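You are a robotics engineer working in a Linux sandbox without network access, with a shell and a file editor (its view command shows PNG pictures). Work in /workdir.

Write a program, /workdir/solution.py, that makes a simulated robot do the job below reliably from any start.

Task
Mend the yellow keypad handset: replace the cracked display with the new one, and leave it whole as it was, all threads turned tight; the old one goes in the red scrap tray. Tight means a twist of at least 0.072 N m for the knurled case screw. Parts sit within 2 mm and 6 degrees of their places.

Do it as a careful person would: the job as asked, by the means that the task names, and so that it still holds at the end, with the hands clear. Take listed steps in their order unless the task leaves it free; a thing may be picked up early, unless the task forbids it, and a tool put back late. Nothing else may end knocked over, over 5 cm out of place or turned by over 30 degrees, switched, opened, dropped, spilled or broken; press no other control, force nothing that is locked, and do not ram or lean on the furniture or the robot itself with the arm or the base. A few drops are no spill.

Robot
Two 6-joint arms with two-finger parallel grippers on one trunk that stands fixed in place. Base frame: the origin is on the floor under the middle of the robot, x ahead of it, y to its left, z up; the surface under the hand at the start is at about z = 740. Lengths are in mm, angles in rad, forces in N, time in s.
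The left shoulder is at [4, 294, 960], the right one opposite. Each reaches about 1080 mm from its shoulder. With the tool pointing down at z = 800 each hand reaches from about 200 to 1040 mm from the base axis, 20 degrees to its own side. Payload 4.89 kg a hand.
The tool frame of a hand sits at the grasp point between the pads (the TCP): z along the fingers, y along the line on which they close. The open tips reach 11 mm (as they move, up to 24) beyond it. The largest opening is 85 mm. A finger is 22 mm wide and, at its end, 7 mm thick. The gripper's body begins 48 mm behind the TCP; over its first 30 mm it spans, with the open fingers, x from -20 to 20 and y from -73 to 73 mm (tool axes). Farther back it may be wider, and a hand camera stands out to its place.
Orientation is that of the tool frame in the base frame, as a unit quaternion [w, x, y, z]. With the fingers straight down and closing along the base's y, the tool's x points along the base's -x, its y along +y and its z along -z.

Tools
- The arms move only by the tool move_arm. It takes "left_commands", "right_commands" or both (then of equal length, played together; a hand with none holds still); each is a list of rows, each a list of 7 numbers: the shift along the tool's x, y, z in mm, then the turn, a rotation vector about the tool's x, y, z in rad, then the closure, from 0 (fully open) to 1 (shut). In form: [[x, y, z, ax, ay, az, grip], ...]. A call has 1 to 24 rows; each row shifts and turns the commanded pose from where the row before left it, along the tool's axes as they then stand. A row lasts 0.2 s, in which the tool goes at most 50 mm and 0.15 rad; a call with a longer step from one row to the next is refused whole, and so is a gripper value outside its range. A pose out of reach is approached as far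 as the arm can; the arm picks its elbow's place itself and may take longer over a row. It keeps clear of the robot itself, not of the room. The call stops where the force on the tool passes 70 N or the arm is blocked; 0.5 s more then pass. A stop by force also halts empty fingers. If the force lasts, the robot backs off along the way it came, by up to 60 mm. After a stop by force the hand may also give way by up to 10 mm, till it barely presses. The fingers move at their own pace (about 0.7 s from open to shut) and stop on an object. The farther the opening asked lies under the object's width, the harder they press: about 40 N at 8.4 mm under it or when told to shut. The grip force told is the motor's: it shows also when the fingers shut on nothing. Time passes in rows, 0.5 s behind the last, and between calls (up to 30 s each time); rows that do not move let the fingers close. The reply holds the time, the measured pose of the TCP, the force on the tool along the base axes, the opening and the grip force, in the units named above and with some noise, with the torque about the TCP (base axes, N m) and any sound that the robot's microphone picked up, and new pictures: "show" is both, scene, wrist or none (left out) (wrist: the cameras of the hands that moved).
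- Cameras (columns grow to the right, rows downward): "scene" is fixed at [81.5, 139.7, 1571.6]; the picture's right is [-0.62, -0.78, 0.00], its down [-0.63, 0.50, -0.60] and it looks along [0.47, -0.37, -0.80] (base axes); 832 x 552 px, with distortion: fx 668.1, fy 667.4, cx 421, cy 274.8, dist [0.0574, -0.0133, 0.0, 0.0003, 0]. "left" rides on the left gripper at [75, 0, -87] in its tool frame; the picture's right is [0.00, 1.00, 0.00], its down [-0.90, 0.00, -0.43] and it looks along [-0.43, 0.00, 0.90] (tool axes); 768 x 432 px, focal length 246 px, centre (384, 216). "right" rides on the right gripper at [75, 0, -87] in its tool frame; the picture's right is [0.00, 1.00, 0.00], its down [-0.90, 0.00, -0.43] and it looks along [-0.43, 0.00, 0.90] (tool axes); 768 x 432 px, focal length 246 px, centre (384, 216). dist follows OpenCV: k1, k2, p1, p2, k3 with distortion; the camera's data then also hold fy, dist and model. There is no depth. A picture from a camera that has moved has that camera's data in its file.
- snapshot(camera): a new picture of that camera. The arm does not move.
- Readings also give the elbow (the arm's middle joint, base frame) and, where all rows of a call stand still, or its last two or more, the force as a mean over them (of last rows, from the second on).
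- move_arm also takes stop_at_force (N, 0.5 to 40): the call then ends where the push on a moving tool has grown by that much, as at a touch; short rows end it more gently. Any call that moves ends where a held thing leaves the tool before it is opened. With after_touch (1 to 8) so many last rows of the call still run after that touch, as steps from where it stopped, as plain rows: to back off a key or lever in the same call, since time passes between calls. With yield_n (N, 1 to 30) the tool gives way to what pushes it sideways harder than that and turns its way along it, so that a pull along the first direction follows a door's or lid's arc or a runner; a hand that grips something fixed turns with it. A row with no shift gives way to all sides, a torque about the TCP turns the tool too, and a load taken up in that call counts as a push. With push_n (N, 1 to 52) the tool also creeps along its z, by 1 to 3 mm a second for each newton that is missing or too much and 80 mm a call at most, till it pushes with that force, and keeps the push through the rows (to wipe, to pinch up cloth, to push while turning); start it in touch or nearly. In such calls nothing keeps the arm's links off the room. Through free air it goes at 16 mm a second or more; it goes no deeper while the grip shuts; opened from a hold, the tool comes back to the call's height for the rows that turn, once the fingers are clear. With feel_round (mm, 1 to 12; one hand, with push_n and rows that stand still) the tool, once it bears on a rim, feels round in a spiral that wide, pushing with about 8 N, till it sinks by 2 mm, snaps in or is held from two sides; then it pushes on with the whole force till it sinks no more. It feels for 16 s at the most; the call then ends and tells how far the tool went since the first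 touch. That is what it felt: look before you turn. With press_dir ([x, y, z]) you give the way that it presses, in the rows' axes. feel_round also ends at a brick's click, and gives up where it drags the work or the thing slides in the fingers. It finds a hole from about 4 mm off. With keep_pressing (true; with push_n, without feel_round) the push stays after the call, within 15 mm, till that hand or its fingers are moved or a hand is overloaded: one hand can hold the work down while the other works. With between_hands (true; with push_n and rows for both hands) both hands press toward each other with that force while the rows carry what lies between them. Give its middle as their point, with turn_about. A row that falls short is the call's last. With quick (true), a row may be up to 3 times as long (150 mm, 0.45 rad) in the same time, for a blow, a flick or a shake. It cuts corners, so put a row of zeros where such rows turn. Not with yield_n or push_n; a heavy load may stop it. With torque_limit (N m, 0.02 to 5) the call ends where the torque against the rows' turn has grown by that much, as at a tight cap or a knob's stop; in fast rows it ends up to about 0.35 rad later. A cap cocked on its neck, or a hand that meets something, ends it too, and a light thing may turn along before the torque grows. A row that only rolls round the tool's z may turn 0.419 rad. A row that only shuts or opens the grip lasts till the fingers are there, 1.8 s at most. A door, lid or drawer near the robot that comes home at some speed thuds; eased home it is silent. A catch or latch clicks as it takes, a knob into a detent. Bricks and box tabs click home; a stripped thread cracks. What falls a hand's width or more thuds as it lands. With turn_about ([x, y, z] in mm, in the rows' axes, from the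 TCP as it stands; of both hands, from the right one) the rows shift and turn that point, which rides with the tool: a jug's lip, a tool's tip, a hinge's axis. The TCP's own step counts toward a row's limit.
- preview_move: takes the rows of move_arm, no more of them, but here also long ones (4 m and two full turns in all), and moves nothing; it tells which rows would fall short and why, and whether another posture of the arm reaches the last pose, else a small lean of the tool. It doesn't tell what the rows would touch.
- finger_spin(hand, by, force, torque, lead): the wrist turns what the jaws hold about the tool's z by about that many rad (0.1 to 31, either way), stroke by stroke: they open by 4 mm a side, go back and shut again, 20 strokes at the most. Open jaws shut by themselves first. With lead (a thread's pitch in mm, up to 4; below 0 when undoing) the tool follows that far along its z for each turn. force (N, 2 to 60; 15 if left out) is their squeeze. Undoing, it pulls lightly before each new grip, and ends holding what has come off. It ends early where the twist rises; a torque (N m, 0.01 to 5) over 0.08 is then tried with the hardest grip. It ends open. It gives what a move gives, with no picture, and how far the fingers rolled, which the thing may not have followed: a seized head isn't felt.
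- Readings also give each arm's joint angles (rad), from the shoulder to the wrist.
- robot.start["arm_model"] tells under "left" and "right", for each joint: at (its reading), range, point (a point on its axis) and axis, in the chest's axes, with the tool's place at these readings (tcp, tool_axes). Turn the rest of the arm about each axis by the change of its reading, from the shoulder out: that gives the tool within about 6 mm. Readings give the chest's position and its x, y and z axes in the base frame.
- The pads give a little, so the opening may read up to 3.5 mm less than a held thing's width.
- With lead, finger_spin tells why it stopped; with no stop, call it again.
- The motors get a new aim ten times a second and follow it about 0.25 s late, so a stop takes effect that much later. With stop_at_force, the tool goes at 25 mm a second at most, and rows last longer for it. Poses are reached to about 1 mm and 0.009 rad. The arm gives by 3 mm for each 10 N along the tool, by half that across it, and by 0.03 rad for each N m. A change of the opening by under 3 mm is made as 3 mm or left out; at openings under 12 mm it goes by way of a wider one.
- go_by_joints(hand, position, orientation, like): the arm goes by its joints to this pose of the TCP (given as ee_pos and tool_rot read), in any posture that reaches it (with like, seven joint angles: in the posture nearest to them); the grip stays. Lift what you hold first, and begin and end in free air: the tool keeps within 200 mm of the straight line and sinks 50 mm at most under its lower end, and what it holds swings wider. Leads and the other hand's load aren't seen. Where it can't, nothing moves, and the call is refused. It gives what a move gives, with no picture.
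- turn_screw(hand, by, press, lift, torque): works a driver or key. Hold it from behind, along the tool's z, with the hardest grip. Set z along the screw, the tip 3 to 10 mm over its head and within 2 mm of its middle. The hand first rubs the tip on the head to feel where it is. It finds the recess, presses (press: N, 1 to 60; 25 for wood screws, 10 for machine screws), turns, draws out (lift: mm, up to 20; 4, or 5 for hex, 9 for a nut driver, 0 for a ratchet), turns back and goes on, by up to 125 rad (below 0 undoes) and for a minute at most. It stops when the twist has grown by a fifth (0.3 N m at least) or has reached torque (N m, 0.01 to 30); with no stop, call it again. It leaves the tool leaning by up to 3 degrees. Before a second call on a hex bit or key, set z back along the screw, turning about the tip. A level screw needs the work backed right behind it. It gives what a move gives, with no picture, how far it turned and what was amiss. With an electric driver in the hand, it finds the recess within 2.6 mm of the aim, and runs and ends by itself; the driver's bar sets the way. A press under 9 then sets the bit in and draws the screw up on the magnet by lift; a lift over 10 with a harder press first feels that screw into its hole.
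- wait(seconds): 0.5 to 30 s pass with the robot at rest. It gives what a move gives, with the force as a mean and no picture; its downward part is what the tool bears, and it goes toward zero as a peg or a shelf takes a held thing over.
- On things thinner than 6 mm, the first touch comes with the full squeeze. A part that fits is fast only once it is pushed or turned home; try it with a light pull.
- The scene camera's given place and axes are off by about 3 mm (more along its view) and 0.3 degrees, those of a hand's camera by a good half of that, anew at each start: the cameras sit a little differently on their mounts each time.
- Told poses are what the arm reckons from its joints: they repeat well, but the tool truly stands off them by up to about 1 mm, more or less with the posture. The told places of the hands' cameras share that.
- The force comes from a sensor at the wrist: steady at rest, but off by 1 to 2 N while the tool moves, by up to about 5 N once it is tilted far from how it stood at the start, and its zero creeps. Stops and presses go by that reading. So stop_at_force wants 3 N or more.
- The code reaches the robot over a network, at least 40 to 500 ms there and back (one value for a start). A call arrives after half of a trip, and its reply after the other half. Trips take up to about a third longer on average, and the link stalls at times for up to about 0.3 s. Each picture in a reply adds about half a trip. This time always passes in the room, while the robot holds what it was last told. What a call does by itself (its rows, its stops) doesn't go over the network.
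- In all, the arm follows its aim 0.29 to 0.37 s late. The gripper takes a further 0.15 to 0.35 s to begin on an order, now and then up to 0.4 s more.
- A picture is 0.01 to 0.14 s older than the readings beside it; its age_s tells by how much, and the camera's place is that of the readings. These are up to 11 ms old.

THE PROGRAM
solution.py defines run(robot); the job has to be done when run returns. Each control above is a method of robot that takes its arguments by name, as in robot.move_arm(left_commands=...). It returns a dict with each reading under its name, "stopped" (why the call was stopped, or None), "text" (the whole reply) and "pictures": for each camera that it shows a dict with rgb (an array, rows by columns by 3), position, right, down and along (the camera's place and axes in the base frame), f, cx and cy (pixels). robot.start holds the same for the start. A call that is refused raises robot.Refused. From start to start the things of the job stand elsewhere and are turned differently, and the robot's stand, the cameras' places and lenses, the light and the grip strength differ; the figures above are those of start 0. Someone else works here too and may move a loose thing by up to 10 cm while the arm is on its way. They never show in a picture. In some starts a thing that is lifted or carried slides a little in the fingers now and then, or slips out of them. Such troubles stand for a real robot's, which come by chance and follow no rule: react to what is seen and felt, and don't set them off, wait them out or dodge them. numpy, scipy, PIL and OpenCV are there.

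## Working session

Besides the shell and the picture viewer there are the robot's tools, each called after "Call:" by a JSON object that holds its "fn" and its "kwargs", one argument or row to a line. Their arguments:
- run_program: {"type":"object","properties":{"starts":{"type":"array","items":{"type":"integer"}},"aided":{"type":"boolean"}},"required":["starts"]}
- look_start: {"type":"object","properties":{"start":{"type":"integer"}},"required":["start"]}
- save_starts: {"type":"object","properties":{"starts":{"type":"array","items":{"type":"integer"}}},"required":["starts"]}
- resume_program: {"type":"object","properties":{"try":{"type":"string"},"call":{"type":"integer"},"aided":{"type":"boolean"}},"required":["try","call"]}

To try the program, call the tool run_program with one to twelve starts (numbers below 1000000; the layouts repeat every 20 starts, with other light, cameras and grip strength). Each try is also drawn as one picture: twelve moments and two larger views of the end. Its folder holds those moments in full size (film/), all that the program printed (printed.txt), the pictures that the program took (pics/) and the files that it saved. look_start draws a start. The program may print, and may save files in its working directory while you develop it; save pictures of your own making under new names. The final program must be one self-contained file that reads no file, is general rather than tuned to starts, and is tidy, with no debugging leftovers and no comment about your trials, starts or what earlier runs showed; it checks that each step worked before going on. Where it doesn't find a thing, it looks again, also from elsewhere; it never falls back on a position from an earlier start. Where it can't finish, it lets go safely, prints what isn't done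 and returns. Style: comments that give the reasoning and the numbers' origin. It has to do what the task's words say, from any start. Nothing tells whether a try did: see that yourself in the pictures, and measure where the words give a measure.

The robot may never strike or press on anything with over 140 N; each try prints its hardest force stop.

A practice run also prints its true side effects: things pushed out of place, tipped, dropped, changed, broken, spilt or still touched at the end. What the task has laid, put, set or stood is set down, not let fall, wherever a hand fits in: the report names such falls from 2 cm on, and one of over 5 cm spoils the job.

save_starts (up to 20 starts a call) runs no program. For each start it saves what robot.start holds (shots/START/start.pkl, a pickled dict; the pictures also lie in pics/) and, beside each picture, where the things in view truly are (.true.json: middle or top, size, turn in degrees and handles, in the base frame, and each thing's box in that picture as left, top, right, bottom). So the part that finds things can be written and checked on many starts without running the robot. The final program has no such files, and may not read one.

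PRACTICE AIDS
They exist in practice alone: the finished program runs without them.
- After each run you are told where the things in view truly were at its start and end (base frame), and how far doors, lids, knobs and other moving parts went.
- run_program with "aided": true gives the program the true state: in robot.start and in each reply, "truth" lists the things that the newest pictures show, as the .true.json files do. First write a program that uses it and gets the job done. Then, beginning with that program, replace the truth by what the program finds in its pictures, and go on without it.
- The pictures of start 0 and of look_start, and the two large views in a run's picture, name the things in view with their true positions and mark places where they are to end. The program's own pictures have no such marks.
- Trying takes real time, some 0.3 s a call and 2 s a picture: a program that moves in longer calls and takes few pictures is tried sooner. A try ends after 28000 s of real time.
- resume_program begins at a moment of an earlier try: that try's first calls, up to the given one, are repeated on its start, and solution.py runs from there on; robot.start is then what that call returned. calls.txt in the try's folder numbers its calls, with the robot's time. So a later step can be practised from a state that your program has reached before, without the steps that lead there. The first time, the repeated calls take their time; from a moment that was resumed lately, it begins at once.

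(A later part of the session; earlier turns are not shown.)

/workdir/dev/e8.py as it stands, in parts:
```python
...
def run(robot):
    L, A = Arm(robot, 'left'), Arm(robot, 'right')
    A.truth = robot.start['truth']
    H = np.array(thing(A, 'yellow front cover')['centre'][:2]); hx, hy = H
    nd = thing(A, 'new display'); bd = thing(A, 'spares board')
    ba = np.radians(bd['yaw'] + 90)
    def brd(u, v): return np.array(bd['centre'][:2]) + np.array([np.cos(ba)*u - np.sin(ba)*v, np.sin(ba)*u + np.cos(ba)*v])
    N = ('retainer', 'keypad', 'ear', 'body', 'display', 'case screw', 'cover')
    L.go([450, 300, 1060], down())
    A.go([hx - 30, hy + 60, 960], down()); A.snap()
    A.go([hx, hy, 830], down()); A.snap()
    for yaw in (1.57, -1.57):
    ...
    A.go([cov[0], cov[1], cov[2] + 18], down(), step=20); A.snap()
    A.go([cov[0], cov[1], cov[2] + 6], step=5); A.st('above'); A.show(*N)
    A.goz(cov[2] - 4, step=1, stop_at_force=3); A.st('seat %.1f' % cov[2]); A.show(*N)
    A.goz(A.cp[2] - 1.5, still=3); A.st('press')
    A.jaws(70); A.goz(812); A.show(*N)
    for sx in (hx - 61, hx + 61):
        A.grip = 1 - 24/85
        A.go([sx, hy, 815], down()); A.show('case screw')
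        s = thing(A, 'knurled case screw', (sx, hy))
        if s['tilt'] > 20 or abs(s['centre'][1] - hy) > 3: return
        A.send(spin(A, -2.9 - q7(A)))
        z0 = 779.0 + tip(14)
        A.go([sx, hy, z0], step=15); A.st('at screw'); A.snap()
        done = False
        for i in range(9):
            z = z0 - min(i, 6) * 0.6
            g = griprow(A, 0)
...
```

```bash
cd /workdir; ls runs; cat runs/009*/printed.txt | sed 's/knurled case //g; s/yellow front //g; s/display retainer/ret/g; s/earpiece capsule/ear/g; s/handset //g; s/\.0//g; s/(right hand): the force on the tool changed by as much as was asked; the//' | cut -c1-420
```

```text
002_start0
003_start0
004_start0
005_start0
006_start0
007_start0
008_start0
009_start1
at screw t=20.8 p=[ 674.1 -260.   798.8] c=[ 674. -260.  799.] rot=[ 006 -0.    -2.859] F=[0.2 0.5 0.7] T=[-06  03  01] w=21.8 ff=0  
stroke 0 t=25.4 p=[ 674.1 -260.   799.4] c=[ 674. -260.  799.] rot=[003 003 2.945] F=[0.48 0.49 0.19] T=[0.   0.   02] w=13.6 ff=40.5  
stroke 1 t=34.4 p=[ 673.8 -260.1  800.9] c=[ 674.  -260.   800.2] rot=[0.    0.    2.945] F=[-0.17  0.12  2.39] T=[01 0.   02] w=13.6 ff=40.7  
stroke 2 t=43.2 p=[ 673.8 -260.1  801.4] c=[ 674.  -260.   800.2] rot=[003 003 2.943] F=[-0.46  0.21  2.95] T=[-01 -05  0.  ] w=13.6 ff=40.7  
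stroke 3 t=52.4 p=[ 673.8 -260.   802.1] c=[ 674.  -260.   801.4] rot=[0.    003 2.945] F=[-0.75  0.22  2.89] T=[-02 -03  03] w=13.3 ff=40.9  
stroke 4 t=61.1 p=[ 674.1 -259.7  802.2] c=[ 674.  -260.   801.4] rot=[0.    0.    2.943] F=[-04  0.    2.64] T=[06 02 01] w=13.6 ff=40.4  
stroke 5 t=70.2 p=[ 673.7 -260.1  803. ] c=[ 674.  -260.   802.6] rot=[003 003 2.943] F=[ 0.21 -09  2.48] T=[-02  04  01] w=13.3 ff=40.4  
 pull t=71.8 p=[ 673.6 -260.1  805.1] c=[ 674.  -260.   805.6] rot=[003 0.    2.939] F=[ 08 -0.1  -0.48] T=[ 02 -01  0.  ] w=13.3 ff=40.9  
     cover [735, -260, 768] y-90 t0 [762, 773]; screw [674, -260, 780] y106 t0 [773, 786]; screw [796, -260, 774] y-90 t0 [768, 781]
stroke 6 t=81.7 p=[ 673.8 -259.5  802.8] c=[ 674.  -260.   802.6] rot=[ 003 -003  2.939] F=[ 07 -07  0.18] T=[-04 -03  0.  ] w=13.6 ff=40.7  
     screw [674, -260, 778] y78 t0 [771, 784]; screw [796, -260, 774] y-90 t0 [768, 781]
     screw [674, -260, 778] y78 t0 [771, 784]; screw [796, -260, 774] y-90 t0 [768, 781]
at screw t=91.7 p=[ 795.7 -259.7  799.5] c=[ 795.8 -259.8  799.4] rot=[-006 -003 -2.865] F=[0.1 0.1 0.2] T=[-03  01  01] w=20.7 ff=0.1  
stroke 0 t=96.5 p=[ 796.1 -259.8  800.2] c=[ 795.8 -259.8  799.4] rot=[0.    003 2.937] F=[ 0.34 -0.13  2.78] T=[-03  03 -01] w=13.6 ff=41.2  
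stroke 1 t=105.3 p=[ 796.  -259.3  801.2] c=[ 795.8 -259.8  800.6] rot=[-003  003  2.935] F=[ 0.1  -08  2.51] T=[-02  05  01] w=13.6 ff=40.4  
stroke 2 t=114.1 p=[ 795.7 -259.7  801. ] c=[ 795.8 -259.8  800.6] rot=[003 003 2.933] F=[0.17 0.12 0.52] T=[-02  06  02] w=13.6 ff=40.6  
stroke 3 t=123 p=[ 795.6 -259.5  802.5] c=[ 795.8 -259.8  801.8] rot=[-003  0.     2.933] F=[-01 -0.12  2.26] T=[-02  03 -01] w=13.3 ff=40.8  
stroke 4 t=131.6 p=[ 795.7 -259.3  802.2] c=[ 795.8 -259.8  801.8] rot=[006 003 2.933] F=[-0.5  -09  2.57] T=[02 0.   0.  ] w=13.6 ff=40.5  
stroke 5 t=140.4 p=[ 795.7 -259.3  803.4] c=[ 795.8 -259.8  803. ] rot=[-003 -006  2.931] F=[ 02 -02  0.15] T=[ 01 -01  01] w=13.3 ff=40.7  
stroke 6 t=149.2 p=[ 795.7 -259.4  802.9] c=[ 795.8 -259.8  803. ] rot=[ 0.    -003  2.931] F=[ 0.13  0.45 -0.12] T=[-05  0.    0.  ] w=13.6 ff=40.6  
     screw [674, -261, 778] y78 t0 [771, 784]; screw [796, -260, 778] y77 t0 [771, 784]
     screw [674, -261, 778] y78 t0 [771, 784]; screw [796, -260, 778] y77 t0 [771, 784]
     new display [600, -132, 754] y-94 t0 [752, 756]; ret [735, -260, 765] y-89 t0 [762, 768]; keypad [708, -261, 771] y-89 t0 [767, 774]; ear [782, -260, 769] y-90 t0 [767, 771]; cover [735, -260, 768] y-90 t0 [762, 773]; screw [674, -261, 778] y78 t0 [771, 784]; screw [796, -260, 778] y77 t0 [771, 784]; cracked display [755, -260, 764] y-90 t0 [762, 766]; body [735, -260, 762] y-90 t0 [752, 772]
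at cover t=157.2 p=[ 735.1 -259.9  783.9] c=[ 735.1 -259.9  783.9] rot=[ 002 -004 -002] F=[0.2  0.45 0.17] T=[-01  01  01] w=70.7 ff=0  
grip t=158.8 p=[ 735.2 -259.9  784.1] c=[ 735.1 -259.9  783.9] rot=[ 002 -006 -002] F=[0.1  0.46 0.36] T=[-08  0.    0.  ] w=58.1 ff=32.1  
lift t=160.7 p=[ 735.3 -259.9  788. ] c=[ 735.1 -260.   787.9] rot=[ 002 -006 -002] F=[-08  0.29 -0.31] T=[-07 -03  0.  ] w=58.1 ff=31.9  
     new display [600, -132, 754] y-94 t0 [752, 756]; ret [735, -260, 765] y-89 t0 [762, 768]; keypad [708, -261, 771] y-89 t0 [767, 774]; ear [782, -260, 769] y-90 t0 [767, 771]; cover [735, -260, 772] y-90 t0 [766, 777]; screw [674, -261, 778] y78 t0 [772, 785]; screw [796, -260, 778] y77 t0 [772, 785]; cracked display [755, -260, 764] y-90 t0 [762, 766]; body [735, -260, 762] y-90 t0 [752, 772]
     new display [600, -132, 754] y-94 t0 [752, 756]; ret [735, -260, 765] y-89 t0 [762, 768]; keypad [708, -261, 771] y-89 t0 [767, 774]; ear [782, -260, 769] y-90 t0 [767, 771]; cover [735, -260, 785] y-90 t0 [780, 791]; screw [674, -260, 792] y78 t0 [785, 799]; screw [796, -260, 792] y77 t0 [785, 799]; cracked display [755, -260, 764] y-90 t0 [762, 766]; body [735, -260, 762] y-90 t0 [752, 772]
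cover down t=168.5 p=[761.3 -32.5 771.6] c=[761.2 -32.7 771.6] rot=[ 0.    -002 -066] F=[0.1 0.2 1. ] T=[-03 -08  01] w=58.1 ff=32.2 stopped in row 5   
     cover [761, -33, 755] y-94 t0 [749, 761]; screw [700, -29, 762] y75 t0 [755, 768]; screw [822, -36, 762] y73 t0 [755, 768]
     new display [600, -132, 754] y-94 t0 [752, 756]; ret [735, -260, 765] y-89 t0 [762, 768]; keypad [708, -261, 771] y-89 t0 [767, 774]; ear [782, -260, 769] y-90 t0 [767, 771]; cover [761, -33, 755] y-94 t0 [749, 761]; screw [700, -29, 762] y75 t0 [755, 768]; screw [822, -36, 762] y73 t0 [755, 768]; cracked display [755, -260, 764] y-90 t0 [762, 766]; body [735, -260, 762] y-90 t0 [752, 772]
grip ret t=176 p=[ 730.5 -259.8  784.4] c=[ 730.2 -260.1  784. ] rot=[ 0.     002 -002] F=[-09  1.13  1.62] T=[-0.11  03  0.  ] w=50 ff=31.7  
     new display [600, -132, 754] y-94 t0 [752, 756]; ret [735, -260, 779] y-90 t0 [775, 782]; keypad [707, -260, 784] y-90 t0 [781, 788]; ear [782, -260, 783] y-90 t0 [781, 785]; cover [761, -33, 755] y-94 t0 [749, 761]; screw [700, -29, 762] y75 t0 [755, 768]; screw [822, -36, 762] y73 t0 [755, 768]; cracked display [755, -260, 764] y-90 t0 [762, 766]; body [735, -260, 762] y-90 t0 [752, 772]
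retainer down t=183.1 p=[ 769.3 -132.   774.2] c=[ 769.5 -132.   774.2] rot=[-004  0.    -07 ] F=[0.8 0.2 1.6] T=[-02  0.11  02] w=50 ff=31.9 stopped in row 5   
     new display [600, -132, 754] y-94 t0 [752, 756]; ret [774, -132, 755] y-94 t0 [752, 758]; keypad [747, -131, 761] y-94 t0 [757, 764]; ear [821, -135, 759] y-94 t0 [757, 761]; cover [761, -33, 755] y-94 t0 [749, 761]; screw [700, -29, 762] y75 t0 [755, 768]; screw [822, -36, 762] y73 t0 [755, 768]; cracked display [755, -260, 764] y-90 t0 [762, 766]; body [735, -260, 762] y-90 t0 [752, 772]
grip disp t=189.9 p=[ 755.3 -259.5  785.9] c=[ 755.2 -259.8  785.1] rot=[ 0.    -002  004] F=[04 0.31 1.53] T=[-0.11  06  0.  ] w=43.9 ff=31.7  
     cracked display [755, -260, 772] y-90 t0 [770, 774]; body [735, -260, 762] y-90 t0 [752, 772]
tray t=196.9 p=[ 774.5 -440.2  767.7] c=[ 775.2 -440.   767.7] rot=[ 002 -002  004] F=[0.6 0.9 0.9] T=[-0.13  09  02] w=43.9 ff=31.8 stopped in row 5   
     cracked display [774, -440, 746] y-90 t0 [744, 748]
     new display [600, -132, 754] y-94 t0 [752, 756]
grip new t=205.7 p=[ 600.1 -131.6  774.9] c=[ 600.  -131.8  775. ] rot=[ 004 -002 -068] F=[ 0.18 -05  0.79] T=[-01  03  02] w=43.9 ff=39.8  
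     new display [600, -132, 754] y-94 t0 [752, 756]
above t=211.3 p=[ 755.1 -259.5  788.8] c=[ 755.2 -259.5  788.9] rot=[-006 -002 -006] F=[0.3 0.5 0.6] T=[-08  04  02] w=43.9 ff=39.8  
     new display [755, -260, 768] y-90 t0 [766, 770]; body [735, -260, 762] y-90 t0 [752, 772]
seat 785.9 t=213.3 p=[ 755.1 -259.5  785.5] c=[ 755.2 -259.5  785.5] rot=[-004 -002 -006] F=[-0.2  0.3  1.4] T=[-06 -02  02] w=43.9 ff=40.1 stopped in row 7   
     new display [755, -260, 765] y-90 t0 [763, 767]; body [735, -260, 762] y-90 t0 [752, 772]
press t=215 p=[ 755.1 -259.5  785.3] c=[ 755.2 -259.5  784. ] rot=[-004 -002 -006] F=[-0.89 -08  4.47] T=[08 02 04] w=43.9 ff=39.7  
     new display [755, -260, 764] y-90 t0 [762, 767]; body [735, -260, 762] y-90 t0 [752, 772]
     new display [755, -260, 764] y-90 t0 [762, 766]; body [735, -260, 762] y-90 t0 [752, 772]
grip ret t=222.8 p=[ 769.  -132.   774.5] c=[ 769.2 -132.   774.4] rot=[ 002  004 -066] F=[0.14 0.25 0.61] T=[-03  03  03] w=50 ff=31.8  
above t=228.2 p=[ 730.7 -259.9  788.2] c=[ 730.6 -259.8  788.3] rot=[-002  002 -004] F=[0.1 0.1 0.2] T=[-02  01  02] w=50 ff=31.4  
     new display [755, -260, 764] y-90 t0 [762, 766]; ret [736, -260, 769] y-90 t1 [765, 773]; keypad [708, -260, 775] y-90 t1 [771, 778]; ear [783, -260, 773] y-90 t1 [771, 775]; cover [761, -33, 755] y-94 t0 [749, 761]; screw [700, -29, 762] y75 t0 [755, 768]; screw [822, -36, 762] y73 t0 [755, 768]; cracked display [774, -440, 746] y-90 t0 [744, 748]; body [735, -260, 762] y-90 t0 [752, 772]
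seat 784.4 t=230.1 p=[ 730.5 -259.9  785.5] c=[ 730.6 -259.9  785.5] rot=[-002  002 -002] F=[-0.9 -0.4  0.7] T=[ 06 -0.11  01] w=50 ff=31.7 stopped in row 6   
     new display [755, -260, 764] y-90 t0 [762, 766]; ret [736, -260, 766] y-90 t1 [763, 770]; keypad [708, -260, 772] y-90 t1 [768, 776]; ear [783, -260, 771] y-90 t1 [768, 773]; cover [761, -33, 755] y-94 t0 [749, 761]; screw [700, -29, 762] y75 t0 [755, 768]; screw [822, -36, 762] y73 t0 [755, 768]; cracked display [774, -440, 746] y-90 t0 [744, 748]; body [735, -260, 762] y-90 t0 [752, 772]
press t=231.7 p=[ 730.3 -259.8  785.1] c=[ 730.6 -259.9  784. ] rot=[-002 -002 -004] F=[-1.1  -08  2.28] T=[-01 -0.11  02] w=50 ff=32.3  
     new display [755, -260, 764] y-90 t0 [762, 766]; ret [735, -260, 765] y-90 t0 [762, 768]; keypad [708, -260, 771] y-90 t0 [767, 774]; ear [782, -260, 769] y-90 t0 [767, 771]; cover [761, -33, 755] y-94 t0 [749, 761]; screw [700, -29, 762] y75 t0 [755, 768]; screw [822, -36, 762] y73 t0 [755, 768]; cracked display [774, -440, 746] y-90 t0 [744, 748]; body [735, -260, 762] y-90 t0 [752, 772]
grip cover t=239.6 p=[760.8 -32.7 771.8] c=[761.1 -32.6 771.8] rot=[-002  0.    -066] F=[0.31 0.25 0.67] T=[-06  07  01] w=58.1 ff=31.6  
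above t=246.4 p=[ 735.  -260.2  790.4] c=[ 735.1 -260.   790.2] rot=[0.    002 0.   ] F=[-0.1  0.1  0.3] T=[-01 -03  02] w=58.1 ff=31.8  
     new display [755, -260, 764] y-90 t0 [762, 766]; ret [735, -260, 765] y-90 t0 [762, 768]; keypad [708, -260, 771] y-90 t0 [767, 774]; ear [782, -260, 769] y-90 t0 [767, 771]; cover [736, -260, 774] y-90 t1 [767, 780]; screw [675, -261, 780] y78 t1 [774, 787]; screw [797, -260, 780] y77 t1 [773, 786]; cracked display [774, -440, 746] y-90 t0 [744, 748]; body [735, -260, 762] y-90 t0 [752, 772]
seat 784.1 t=248.6 p=[ 735.2 -260.1  784.9] c=[ 735.1 -260.   784.9] rot=[0.    002 0.   ] F=[0.  0.  0.9] T=[-01 -04  0.  ] w=58.1 ff=31.4 stopped in row 8   
     new display [755, -260, 764] y-90 t0 [762, 766]; ret [735, -260, 765] y-90 t0 [762, 768]; keypad [708, -260, 771] y-90 t0 [767, 774]; ear [782, -260, 769] y-90 t0 [767, 771]; cover [736, -260, 768] y-90 t1 [762, 775]; screw [674, -260, 778] y77 t0 [771, 784]; screw [841, -264, 747] y101 t180 [740, 753]; cracked display [774, -440, 746] y-90 t0 [744, 748]; body [735, -260, 762] y-90 t0 [752, 772]
press t=250.2 p=[ 735.2 -260.1  784.5] c=[ 735.1 -260.   783.4] rot=[ 002 -002  0.   ] F=[-0.95  09  2.92] T=[ 04 -0.13 -02] w=58.1 ff=31.6  
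     new display [755, -260, 764] y-90 t0 [762, 766]; ret [735, -260, 765] y-90 t0 [762, 768]; keypad [708, -260, 771] y-90 t0 [767, 774]; ear [782, -260, 769] y-90 t0 [767, 771]; cover [736, -260, 768] y-90 t0 [762, 773]; screw [674, -260, 778] y77 t0 [771, 784]; screw [841, -264, 747] y101 t180 [740, 753]; cracked display [774, -440, 746] y-90 t0 [744, 748]; body [735, -260, 762] y-90 t0 [752, 772]
     screw [674, -260, 778] y77 t0 [771, 784]; screw [841, -264, 747] y101 t180 [740, 753]
at screw t=258.2 p=[ 674.1 -259.8  803.5] c=[ 674.  -259.9  803.4] rot=[003 003 2.937] F=[ 0.  -0.1  0.6] T=[02 0.   02] w=23.5 ff=0.2  
 pressed t=260.4 p=[ 674.2 -259.7  803.5] c=[ 674.  -259.9  802.1] rot=[0.    006 2.937] F=[-0.32  0.21  32] T=[-05  02  02] w=13.6 ff=41.2  
stroke 0 t=264.3 p=[ 673.7 -259.9  802.8] c=[ 674.  -259.9  802.1] rot=[ 003 -003 -2.863] F=[-0.1   0.46  3.38] T=[-05 -02  02] w=13.6 ff=41  
     cover [736, -260, 768] y-90 t0 [762, 773]; screw [674, -260, 777] y105 t0 [770, 784]; screw [841, -264, 747] y101 t180 [740, 753]
 pressed t=270.4 p=[ 673.4 -259.6  802.7] c=[ 674.  -259.9  801.4] rot=[-006 -006  2.943] F=[-0.35  0.    2.54] T=[-01 -03  03] w=13.6 ff=40.9  
stroke 1 t=274.3 p=[ 673.5 -259.9  801.9] c=[ 674.  -259.9  801.4] rot=[-006  003 -2.859] F=[-2.48 -0.3   4.16] T=[-07  07  01] w=13.6 ff=40.9  
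     cover [735, -260, 768] y-90 t0 [762, 773]; screw [674, -260, 776] y132 t0 [770, 783]; screw [841, -264, 747] y101 t180 [740, 753]
 pressed t=281 p=[ 674.1 -259.7  802. ] c=[ 674.  -259.9  800.8] rot=[0.    006 2.943] F=[-0.34  0.51  2.56] T=[-02  06  02] w=13.6 ff=40.9  
stroke 2 t=284.9 p=[ 674.1 -259.7  801.5] c=[ 674.  -259.9  800.8] rot=[ 003 -006 -2.855] F=[0.13 0.45 3.4 ] T=[-0.13  03  01] w=13.6 ff=40.7  
     cover [735, -260, 768] y-90 t0 [762, 773]; screw [674, -260, 776] y160 t0 [769, 782]; screw [841, -264, 747] y101 t180 [740, 753]
 pressed t=291.5 p=[ 673.9 -259.4  801.7] c=[ 674.  -259.9  800.2] rot=[0.    0.    2.947] F=[-0.29 -07  2.76] T=[-03  08  01] w=13.3 ff=40.4  
stroke 3 t=295.4 p=[ 673.9 -259.5  801. ] c=[ 674.  -259.9  800.2] rot=[-003 -0.    -2.859] F=[0.13 0.39 31] T=[-08  01  02] w=13.3 ff=41.3  
     cover [736, -260, 768] y-90 t0 [762, 773]; screw [674, -260, 775] y-173 t0 [769, 782]; screw [841, -264, 747] y101 t180 [740, 753]
 pressed t=301.7 p=[ 673.8 -259.8  800.5] c=[ 674.  -259.9  799.6] rot=[003 0.    2.947] F=[-0.13  0.28  2.55] T=[-02  09  0.  ] w=13.6 ff=41.1  
stroke 4 q7=2.901 t=310 p=[ 673.8 -259.7  800. ] c=[ 674.  -259.9  799.6] rot=[-003 -0.    -2.859] F=[0.4 0.6 0.5] T=[-07  04  02] w=13.6 ff=41  
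     cover [736, -260, 768] y-90 t0 [762, 773]; screw [674, -260, 774] y-146 t0 [768, 781]; screw [841, -264, 747] y101 t180 [740, 753]
 pressed t=316.3 p=[ 673.8 -259.6  800. ] c=[ 674.  -259.9  799. ] rot=[0.    0.    2.945] F=[-0.3   0.25  2.84] T=[-01  02  0.  ] w=13.3 ff=41.3  
stroke 5 q7=-2.449 t=317.6 p=[ 673.8 -259.5  800. ] c=[ 673.8 -259.5  800. ] rot=[0.    0.    2.492] F=[ 0.7 -0.2  0.5] T=[ 01  02 -02] w=13.3 ff=41.1 stopped in row 3 (right hand): the torque grew by the amount asked; the commanded pose is  
     screw [674, -260, 774] y-172 t0 [768, 781]; screw [841, -264, 747] y101 t180 [740, 753]; body [735, -260, 762] y-90 t0 [752, 772]
  nip q7=-2.414 t=318.8 p=[ 673.8 -259.5  800. ] c=[ 673.8 -259.5  800. ] rot=[0.    0.    2.456] F=[0.3 0.4 0.2] T=[-06  03  02] w=13.3 ff=40.6  
  nip q7=-2.374 t=319.9 p=[ 673.8 -259.5  800. ] c=[ 673.8 -259.5  800. ] rot=[0.    0.    2.416] F=[ 0.  -0.2  0.3] T=[ 02 -02  03] w=13.3 ff=41  
  nip q7=-2.335 t=321 p=[ 673.8 -259.5  800. ] c=[ 673.8 -259.5  800. ] rot=[0.    0.    2.377] F=[-0.2  0.3  0.3] T=[-05 -03  02] w=13.3 ff=40.3  
  nip q7=-2.290 t=322.1 p=[ 673.8 -259.4  800. ] c=[ 673.8 -259.5  800. ] rot=[0.    0.    2.333] F=[0.3 0.1 0.1] T=[01 04 0.  ] w=13.3 ff=40.9  
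  nip q7=-2.253 t=323.2 p=[ 673.9 -259.4  800. ] c=[ 673.8 -259.5  800. ] rot=[0.    0.    2.297] F=[ 0.1  0.5 -0.1] T=[-06  01  02] w=13.3 ff=40.4  
  nip q7=-2.211 t=324.3 p=[ 673.9 -259.4  800. ] c=[ 673.8 -259.5  800. ] rot=[0.    0.    2.253] F=[0.2 0.8 0.2] T=[-0.12  01  02] w=13.3 ff=41  
  nip q7=-2.175 t=325.4 p=[ 673.9 -259.4  800. ] c=[ 673.8 -259.5  800. ] rot=[0.    0.    2.217] F=[0.1 0.2 0. ] T=[-03  01  01] w=13.3 ff=40.7  
  nip q7=-2.135 t=326.5 p=[ 673.9 -259.4  800. ] c=[ 673.8 -259.5  800. ] rot=[0.    0.    2.179] F=[0.1 0.4 0.8] T=[-05  0.    02] w=13.3 ff=41.3  
  nip q7=-293 t=327.6 p=[ 673.9 -259.4  799.9] c=[ 673.8 -259.5  800. ] rot=[0.    0.    2.134] F=[0.1 0.5 0.8] T=[-07  01  02] w=13.3 ff=40.7  
  nip q7=-256 t=328.7 p=[ 673.9 -259.4  799.9] c=[ 673.8 -259.5  800. ] rot=[0.    0.    299] F=[0.3 0.4 0.2] T=[-06  02  02] w=13.3 ff=41.3  
  nip q7=-212 t=329.8 p=[ 673.9 -259.4  799.9] c=[ 673.8 -259.5  800. ] rot=[0.    0.    255] F=[0.4 0.2 0.3] T=[-02  05  02] w=13.3 ff=41.3  
  nip q7=-1.976 t=330.9 p=[ 673.9 -259.4  799.9] c=[ 673.8 -259.5  800. ] rot=[0.    0.    217] F=[0.4 0.4 0.2] T=[-05  06  02] w=13.3 ff=40.9  
  nip q7=-1.932 t=332 p=[ 673.9 -259.4  799.9] c=[ 673.8 -259.5  800. ] rot=[0.    0.    1.977] F=[0.4 0.7 0. ] T=[-0.1   06  02] w=13.3 ff=40.9  
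  nip q7=-1.895 t=333.1 p=[ 673.9 -259.4  799.9] c=[ 673.8 -259.5  800. ] rot=[0.    0.    1.939] F=[0.5 0.8 0.3] T=[-0.12  06  02] w=13.3 ff=41  
     cover [736, -260, 768] y-90 t0 [762, 773]; screw [674, -260, 774] y156 t0 [768, 781]; screw [841, -264, 747] y101 t180 [740, 753]
 pressed t=337.4 p=[ 673.9 -259.3  799.9] c=[ 673.8 -259.5  798.4] rot=[0.    0.    2.941] F=[0.1  0.38 2.64] T=[-0.14  08  0.  ] w=13.6 ff=40.9  
stroke 6 q7=-1.751 t=339.7 p=[ 674.  -259.3  799.8] c=[ 674.  -259.3  799.8] rot=[0.    0.    1.795] F=[ 0.3 -0.2 -0.1] T=[ 0.    02 -04] w=13.6 ff=40.5 stopped in row 6 (right hand): the torque grew by the amount asked; the commanded pose is  
     screw [674, -260, 774] y91 t0 [768, 781]; screw [841, -264, 747] y101 t180 [740, 753]; body [735, -260, 762] y-90 t0 [752, 772]
  nip q7=-1.717 t=341 p=[ 673.8 -259.2  799.8] c=[ 674.  -259.3  799.8] rot=[0.    0.    1.759] F=[-0.2  0.7  0.7] T=[-0.12  01  05] w=13.6 ff=40.6  
  nip q7=-1.677 t=342.1 p=[ 673.7 -259.2  799.8] c=[ 674.  -259.3  799.8] rot=[0.    0.    1.721] F=[-0.5  0.5 -0.3] T=[-08 -06  04] w=13.6 ff=41  
  nip q7=-1.635 t=343.2 p=[ 673.7 -259.2  799.8] c=[ 674.  -259.3  799.8] rot=[0.    0.    1.678] F=[ 0.6 -0.2  0. ] T=[02 07 06] w=13.6 ff=41.2  
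  nip q7=-1.597 t=344.3 p=[ 673.8 -259.2  799.8] c=[ 674.  -259.3  799.8] rot=[0.   0.   1.64] F=[-0.1  0.3 -0.4] T=[-05 -03  05] w=13.6 ff=41.5  
  nip q7=-1.557 t=345.4 p=[ 673.8 -259.2  799.8] c=[ 674.  -259.3  799.8] rot=[0.    0.    1.599] F=[0. 0. 0.] T=[ 0.   -02  06] w=13.6 ff=41.1  
  nip q7=-1.518 t=346.5 p=[ 673.8 -259.2  799.8] c=[ 674.  -259.3  799.8] rot=[0.    0.    1.562] F=[0.2 0.3 0.3] T=[-05  01  08] w=13.6 ff=41  
  nip q7=-1.478 t=347.6 p=[ 673.8 -259.2  799.8] c=[ 674.  -259.3  799.8] rot=[0.    0.    1.523] F=[ 0.2  0.5 -0.1] T=[-08  01  08] w=13.6 ff=41  
  nip q7=-1.438 t=348.7 p=[ 673.8 -259.2  799.8] c=[ 674.  -259.3  799.8] rot=[0.    0.    1.482] F=[-0.2  0.4 -0.2] T=[-06 -05  08] w=13.6 ff=40.8  
  nip q7=-1.398 t=349.8 p=[ 673.8 -259.2  799.8] c=[ 674.  -259.3  799.8] rot=[0.    0.    1.442] F=[0.4 0.1 0.3] T=[-02  05  09] w=13.6 ff=40.7  
  nip q7=-1.360 t=350.9 p=[ 673.9 -259.3  799.7] c=[ 674.  -259.3  799.8] rot=[0.    0.    1.402] F=[0.2 0.  0.3] T=[-01  02  09] w=13.3 ff=40.8  
  nip q7=-1.319 t=352 p=[ 673.9 -259.3  799.7] c=[ 674.  -259.3  799.8] rot=[0.    0.    1.363] F=[0.2 0.  0. ] T=[01 03 0.1 ] w=13.6 ff=40.9  
  nip q7=-1.278 t=353.1 p=[ 673.9 -259.3  799.7] c=[ 674.  -259.3  799.8] rot=[0.    0.    1.321] F=[ 0.2  0.6 -0.1] T=[-09 -02  09] w=13.6 ff=40.9  
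  nip q7=-1.239 t=354.2 p=[ 673.9 -259.2  799.7] c=[ 674.  -259.3  799.8] rot=[0.    0.    1.283] F=[0.4 0.3 0. ] T=[-03  0.    0.1 ] w=13.6 ff=40.8  
  nip q7=-1.201 t=355.3 p=[ 674.  -259.2  799.7] c=[ 674.  -259.3  799.8] rot=[0.    0.    1.244] F=[0.  0.4 0.6] T=[-07  01  09] w=13.6 ff=40.9  
     cover [735, -260, 768] y-90 t0 [762, 773]; screw [674, -260, 774] y67 t0 [768, 781]; screw [841, -264, 747] y101 t180 [740, 753]
 pressed t=359.6 p=[ 673.8 -259.6  798.7] c=[ 674.  -259.3  797.8] rot=[003 003 2.941] F=[-0.28 -0.48  2.56] T=[-02  04  07] w=13.6 ff=41.2  
stroke 7 q7=-2.883 t=360.4 p=[ 673.7 -259.7  798.6] c=[ 673.7 -259.7  798.6] rot=[003 003 2.925] F=[-0.1  0.1  0.5] T=[-0.11  02 -0.15] w=13.3 ff=40.6 stopped in row 2 (right hand): the torque grew by the amount asked; the commanded pose is  
     screw [674, -260, 774] y69 t0 [768, 781]; screw [841, -264, 747] y101 t180 [740, 753]; body [735, -260, 762] y-90 t0 [752, 772]
  nip q7=-2.857 t=361.6 p=[ 673.7 -259.5  798.6] c=[ 673.7 -259.7  798.6] rot=[003 003 2.901] F=[0.3 0.9 0.6] T=[-04  02  09] w=13.3 ff=40.8  
  nip q7=-2.817 t=362.7 p=[ 673.7 -259.5  798.6] c=[ 673.7 -259.7  798.6] rot=[003 003 2.859] F=[0.1 0.4 0.5] T=[-04  03  0.11] w=13.6 ff=40.5  
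  nip q7=-2.780 t=363.8 p=[ 673.7 -259.5  798.6] c=[ 673.7 -259.7  798.6] rot=[003 003 2.824] F=[0.5 0.4 0.3] T=[-05  07  0.1 ] w=13.6 ff=40.8  
  nip q7=-2.737 t=364.9 p=[ 673.7 -259.5  798.6] c=[ 673.7 -259.7  798.6] rot=[003 003 2.78 ] F=[0.4 0.3 0.8] T=[-03  04  0.1 ] w=13.6 ff=40.4  
  nip q7=-2.697 t=366 p=[ 673.7 -259.5  798.6] c=[ 673.7 -259.7  798.6] rot=[003 003 2.741] F=[0.6 0.3 0.4] T=[-05  08  0.1 ] w=13.6 ff=40.5  
  nip q7=-2.658 t=367.1 p=[ 673.7 -259.5  798.6] c=[ 673.7 -259.7  798.6] rot=[003 003 2.7  ] F=[0.4 0.3 0.3] T=[-04  06  0.1 ] w=13.6 ff=40.4  
  nip q7=-2.618 t=368.2 p=[ 673.7 -259.4  798.6] c=[ 673.7 -259.7  798.6] rot=[003 003 2.659] F=[0.5 0.1 0.5] T=[-02  06  0.11] w=13.6 ff=41  
  nip q7=-2.574 t=369.3 p=[ 673.7 -259.4  798.6] c=[ 673.7 -259.7  798.6] rot=[003 003 2.618] F=[ 0.4  0.4 -0.3] T=[-09  06  09] w=13.6 ff=41.2  
  nip q7=-2.539 t=370.4 p=[ 673.7 -259.4  798.6] c=[ 673.7 -259.7  798.6] rot=[003 003 2.582] F=[ 0.   0.5 -0.1] T=[-09  03  0.12] w=13.6 ff=41.2  
  nip q7=-2.496 t=371.5 p=[ 673.7 -259.4  798.6] c=[ 673.7 -259.7  798.6] rot=[003 003 2.54 ] F=[0.6 0.4 0.4] T=[-07  06  09] w=13.6 ff=41.1  
  nip q7=-2.457 t=372.6 p=[ 673.7 -259.4  798.6] c=[ 673.7 -259.7  798.6] rot=[003 003 2.499] F=[ 0.4  0.1 -0.2] T=[-02  01  0.1 ] w=13.3 ff=41  
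  nip q7=-2.417 t=373.7 p=[ 673.6 -259.3  798.6] c=[ 673.7 -259.7  798.6] rot=[003 003 2.461] F=[ 0.   0.1 -0.1] T=[-01  0.    0.11] w=13.6 ff=41.1  
  nip q7=-2.377 t=374.8 p=[ 673.6 -259.3  798.6] c=[ 673.7 -259.7  798.6] rot=[003 003 2.42 ] F=[0.4 0.5 0.5] T=[-07  02  0.12] w=13.6 ff=40.5  
  nip q7=-2.339 t=375.9 p=[ 673.6 -259.3  798.6] c=[ 673.7 -259.7  798.6] rot=[003 0.    2.382] F=[ 0.2  0.4 -0.1] T=[-04  03  0.11] w=13.6 ff=40.9  
     cover [735, -260, 768] y-91 t0 [762, 773]; screw [674, -260, 774] y60 t0 [768, 781]; screw [841, -264, 747] y101 t180 [740, 753]
 pressed t=380.1 p=[ 673.6 -259.5  799.7] c=[ 673.7 -259.7  797.8] rot=[003 003 2.939] F=[-0.63 -0.17  4.6 ] T=[-07  0.14  01] w=13.6 ff=41  
stroke 8 q7=-2.880 t=380.9 p=[ 673.6 -259.7  799.7] c=[ 673.6 -259.7  799.7] rot=[003 003 2.923] F=[ 0.4 -0.3  0.4] T=[-09  09 -0.15] w=13.6 ff=40.9 stopped in row 2 (right hand): the torque grew by the amount asked; the commanded pose is  
     screw [674, -260, 774] y62 t0 [768, 781]; screw [841, -264, 747] y101 t180 [740, 753]; body [735, -260, 762] y-90 t0 [752, 772]
  nip q7=-2.850 t=382.1 p=[ 673.5 -259.4  799.7] c=[ 673.6 -259.7  799.7] rot=[003 003 2.893] F=[0.2 1.  0.2] T=[-06  04  09] w=13.6 ff=40.7  
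  nip q7=-2.813 t=383.2 p=[ 673.6 -259.4  799.7] c=[ 673.6 -259.7  799.7] rot=[003 003 2.857] F=[0.4 0.7 0.4] T=[-09  05  09] w=13.6 ff=41.3  
  nip q7=-2.770 t=384.3 p=[ 673.6 -259.4  799.7] c=[ 673.6 -259.7  799.7] rot=[003 003 2.814] F=[0.8 0.6 0.4] T=[-07  0.12  0.1 ] w=13.6 ff=41  
  nip q7=-2.731 t=385.4 p=[ 673.5 -259.4  799.7] c=[ 673.6 -259.7  799.7] rot=[003 003 2.775] F=[0.6 0.5 0.2] T=[-08  09  0.11] w=13.3 ff=41.1  
  nip q7=-2.695 t=386.5 p=[ 673.5 -259.3  799.7] c=[ 673.6 -259.7  799.7] rot=[003 003 2.739] F=[-0.1  0.7  0.4] T=[-0.11 -03  0.11] w=13.6 ff=40.7  
  nip q7=-2.651 t=387.6 p=[ 673.5 -259.3  799.7] c=[ 673.6 -259.7  799.7] rot=[003 003 2.696] F=[0.5 0.1 0.3] T=[-02  04  0.11] w=13.6 ff=40.3  
  nip q7=-2.615 t=388.8 p=[ 673.5 -259.3  799.7] c=[ 673.6 -259.7  799.7] rot=[003 003 2.659] F=[ 0.4 -0.2  0.2] T=[02 04 0.13] w=13.6 ff=40.8  
  nip q7=-2.571 t=389.9 p=[ 673.5 -259.3  799.7] c=[ 673.6 -259.7  799.7] rot=[003 0.    2.615] F=[0.5 0.3 0.2] T=[-05  08  0.11] w=13.6 ff=40.3  
  nip q7=-2.534 t=391 p=[ 673.5 -259.2  799.7] c=[ 673.6 -259.7  799.7] rot=[003 003 2.578] F=[ 0.8  0.2 -0.1] T=[-03  04  0.11] w=13.6 ff=40.8  
  nip q7=-2.492 t=392.1 p=[ 673.5 -259.2  799.7] c=[ 673.6 -259.7  799.7] rot=[003 003 2.534] F=[0.6 0.2 0. ] T=[-04  08  0.1 ] w=13.6 ff=40.9  
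  nip q7=-2.452 t=393.2 p=[ 673.5 -259.2  799.7] c=[ 673.6 -259.7  799.7] rot=[003 003 2.496] F=[ 0.3  0.4 -0.1] T=[-03  03  0.1 ] w=13.6 ff=40.5  
  nip q7=-2.409 t=394.3 p=[ 673.5 -259.2  799.7] c=[ 673.6 -259.7  799.7] rot=[003 0.    2.452] F=[0.4 0.4 0.3] T=[-06  07  09] w=13.6 ff=40.3  
  nip q7=-2.375 t=395.4 p=[ 673.5 -259.1  799.7] c=[ 673.6 -259.7  799.7] rot=[003 0.    2.42 ] F=[-0.7  0.7  1.8] T=[-0.11  05  0.1 ] w=13.6 ff=40.8  
  nip q7=-2.334 t=396.5 p=[ 673.5 -259.1  799.7] c=[ 673.6 -259.7  799.7] rot=[003 0.    2.377] F=[ 0.5  0.7 -0.3] T=[-08  08  0.11] w=13.3 ff=40.4  
     cover [735, -260, 768] y-91 t0 [762, 773]; screw [674, -260, 774] y55 t0 [768, 781]; screw [841, -264, 747] y101 t180 [740, 753]
open t=399.6 p=[ 673.3 -258.9  798.5] c=[ 673.6 -259.7  799.1] rot=[003 0.    2.935] F=[0.57 0.41 0.18] T=[-08  06  0.  ] w=22.4 ff=0  
     new display [755, -260, 764] y-91 t0 [762, 766]; ret [735, -260, 765] y-90 t0 [762, 768]; keypad [707, -260, 771] y-90 t0 [767, 774]; ear [782, -260, 769] y-90 t0 [767, 771]; cover [735, -260, 768] y-91 t0 [762, 773]; screw [674, -260, 774] y55 t0 [768, 781]; screw [841, -264, 747] y101 t180 [740, 753]; cracked display [774, -440, 746] y-90 t0 [744, 748]; body [735, -260, 762] y-90 t0 [752, 772]
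     screw [674, -260, 774] y55 t0 [768, 781]; screw [841, -264, 747] y101 t180 [740, 753]
```

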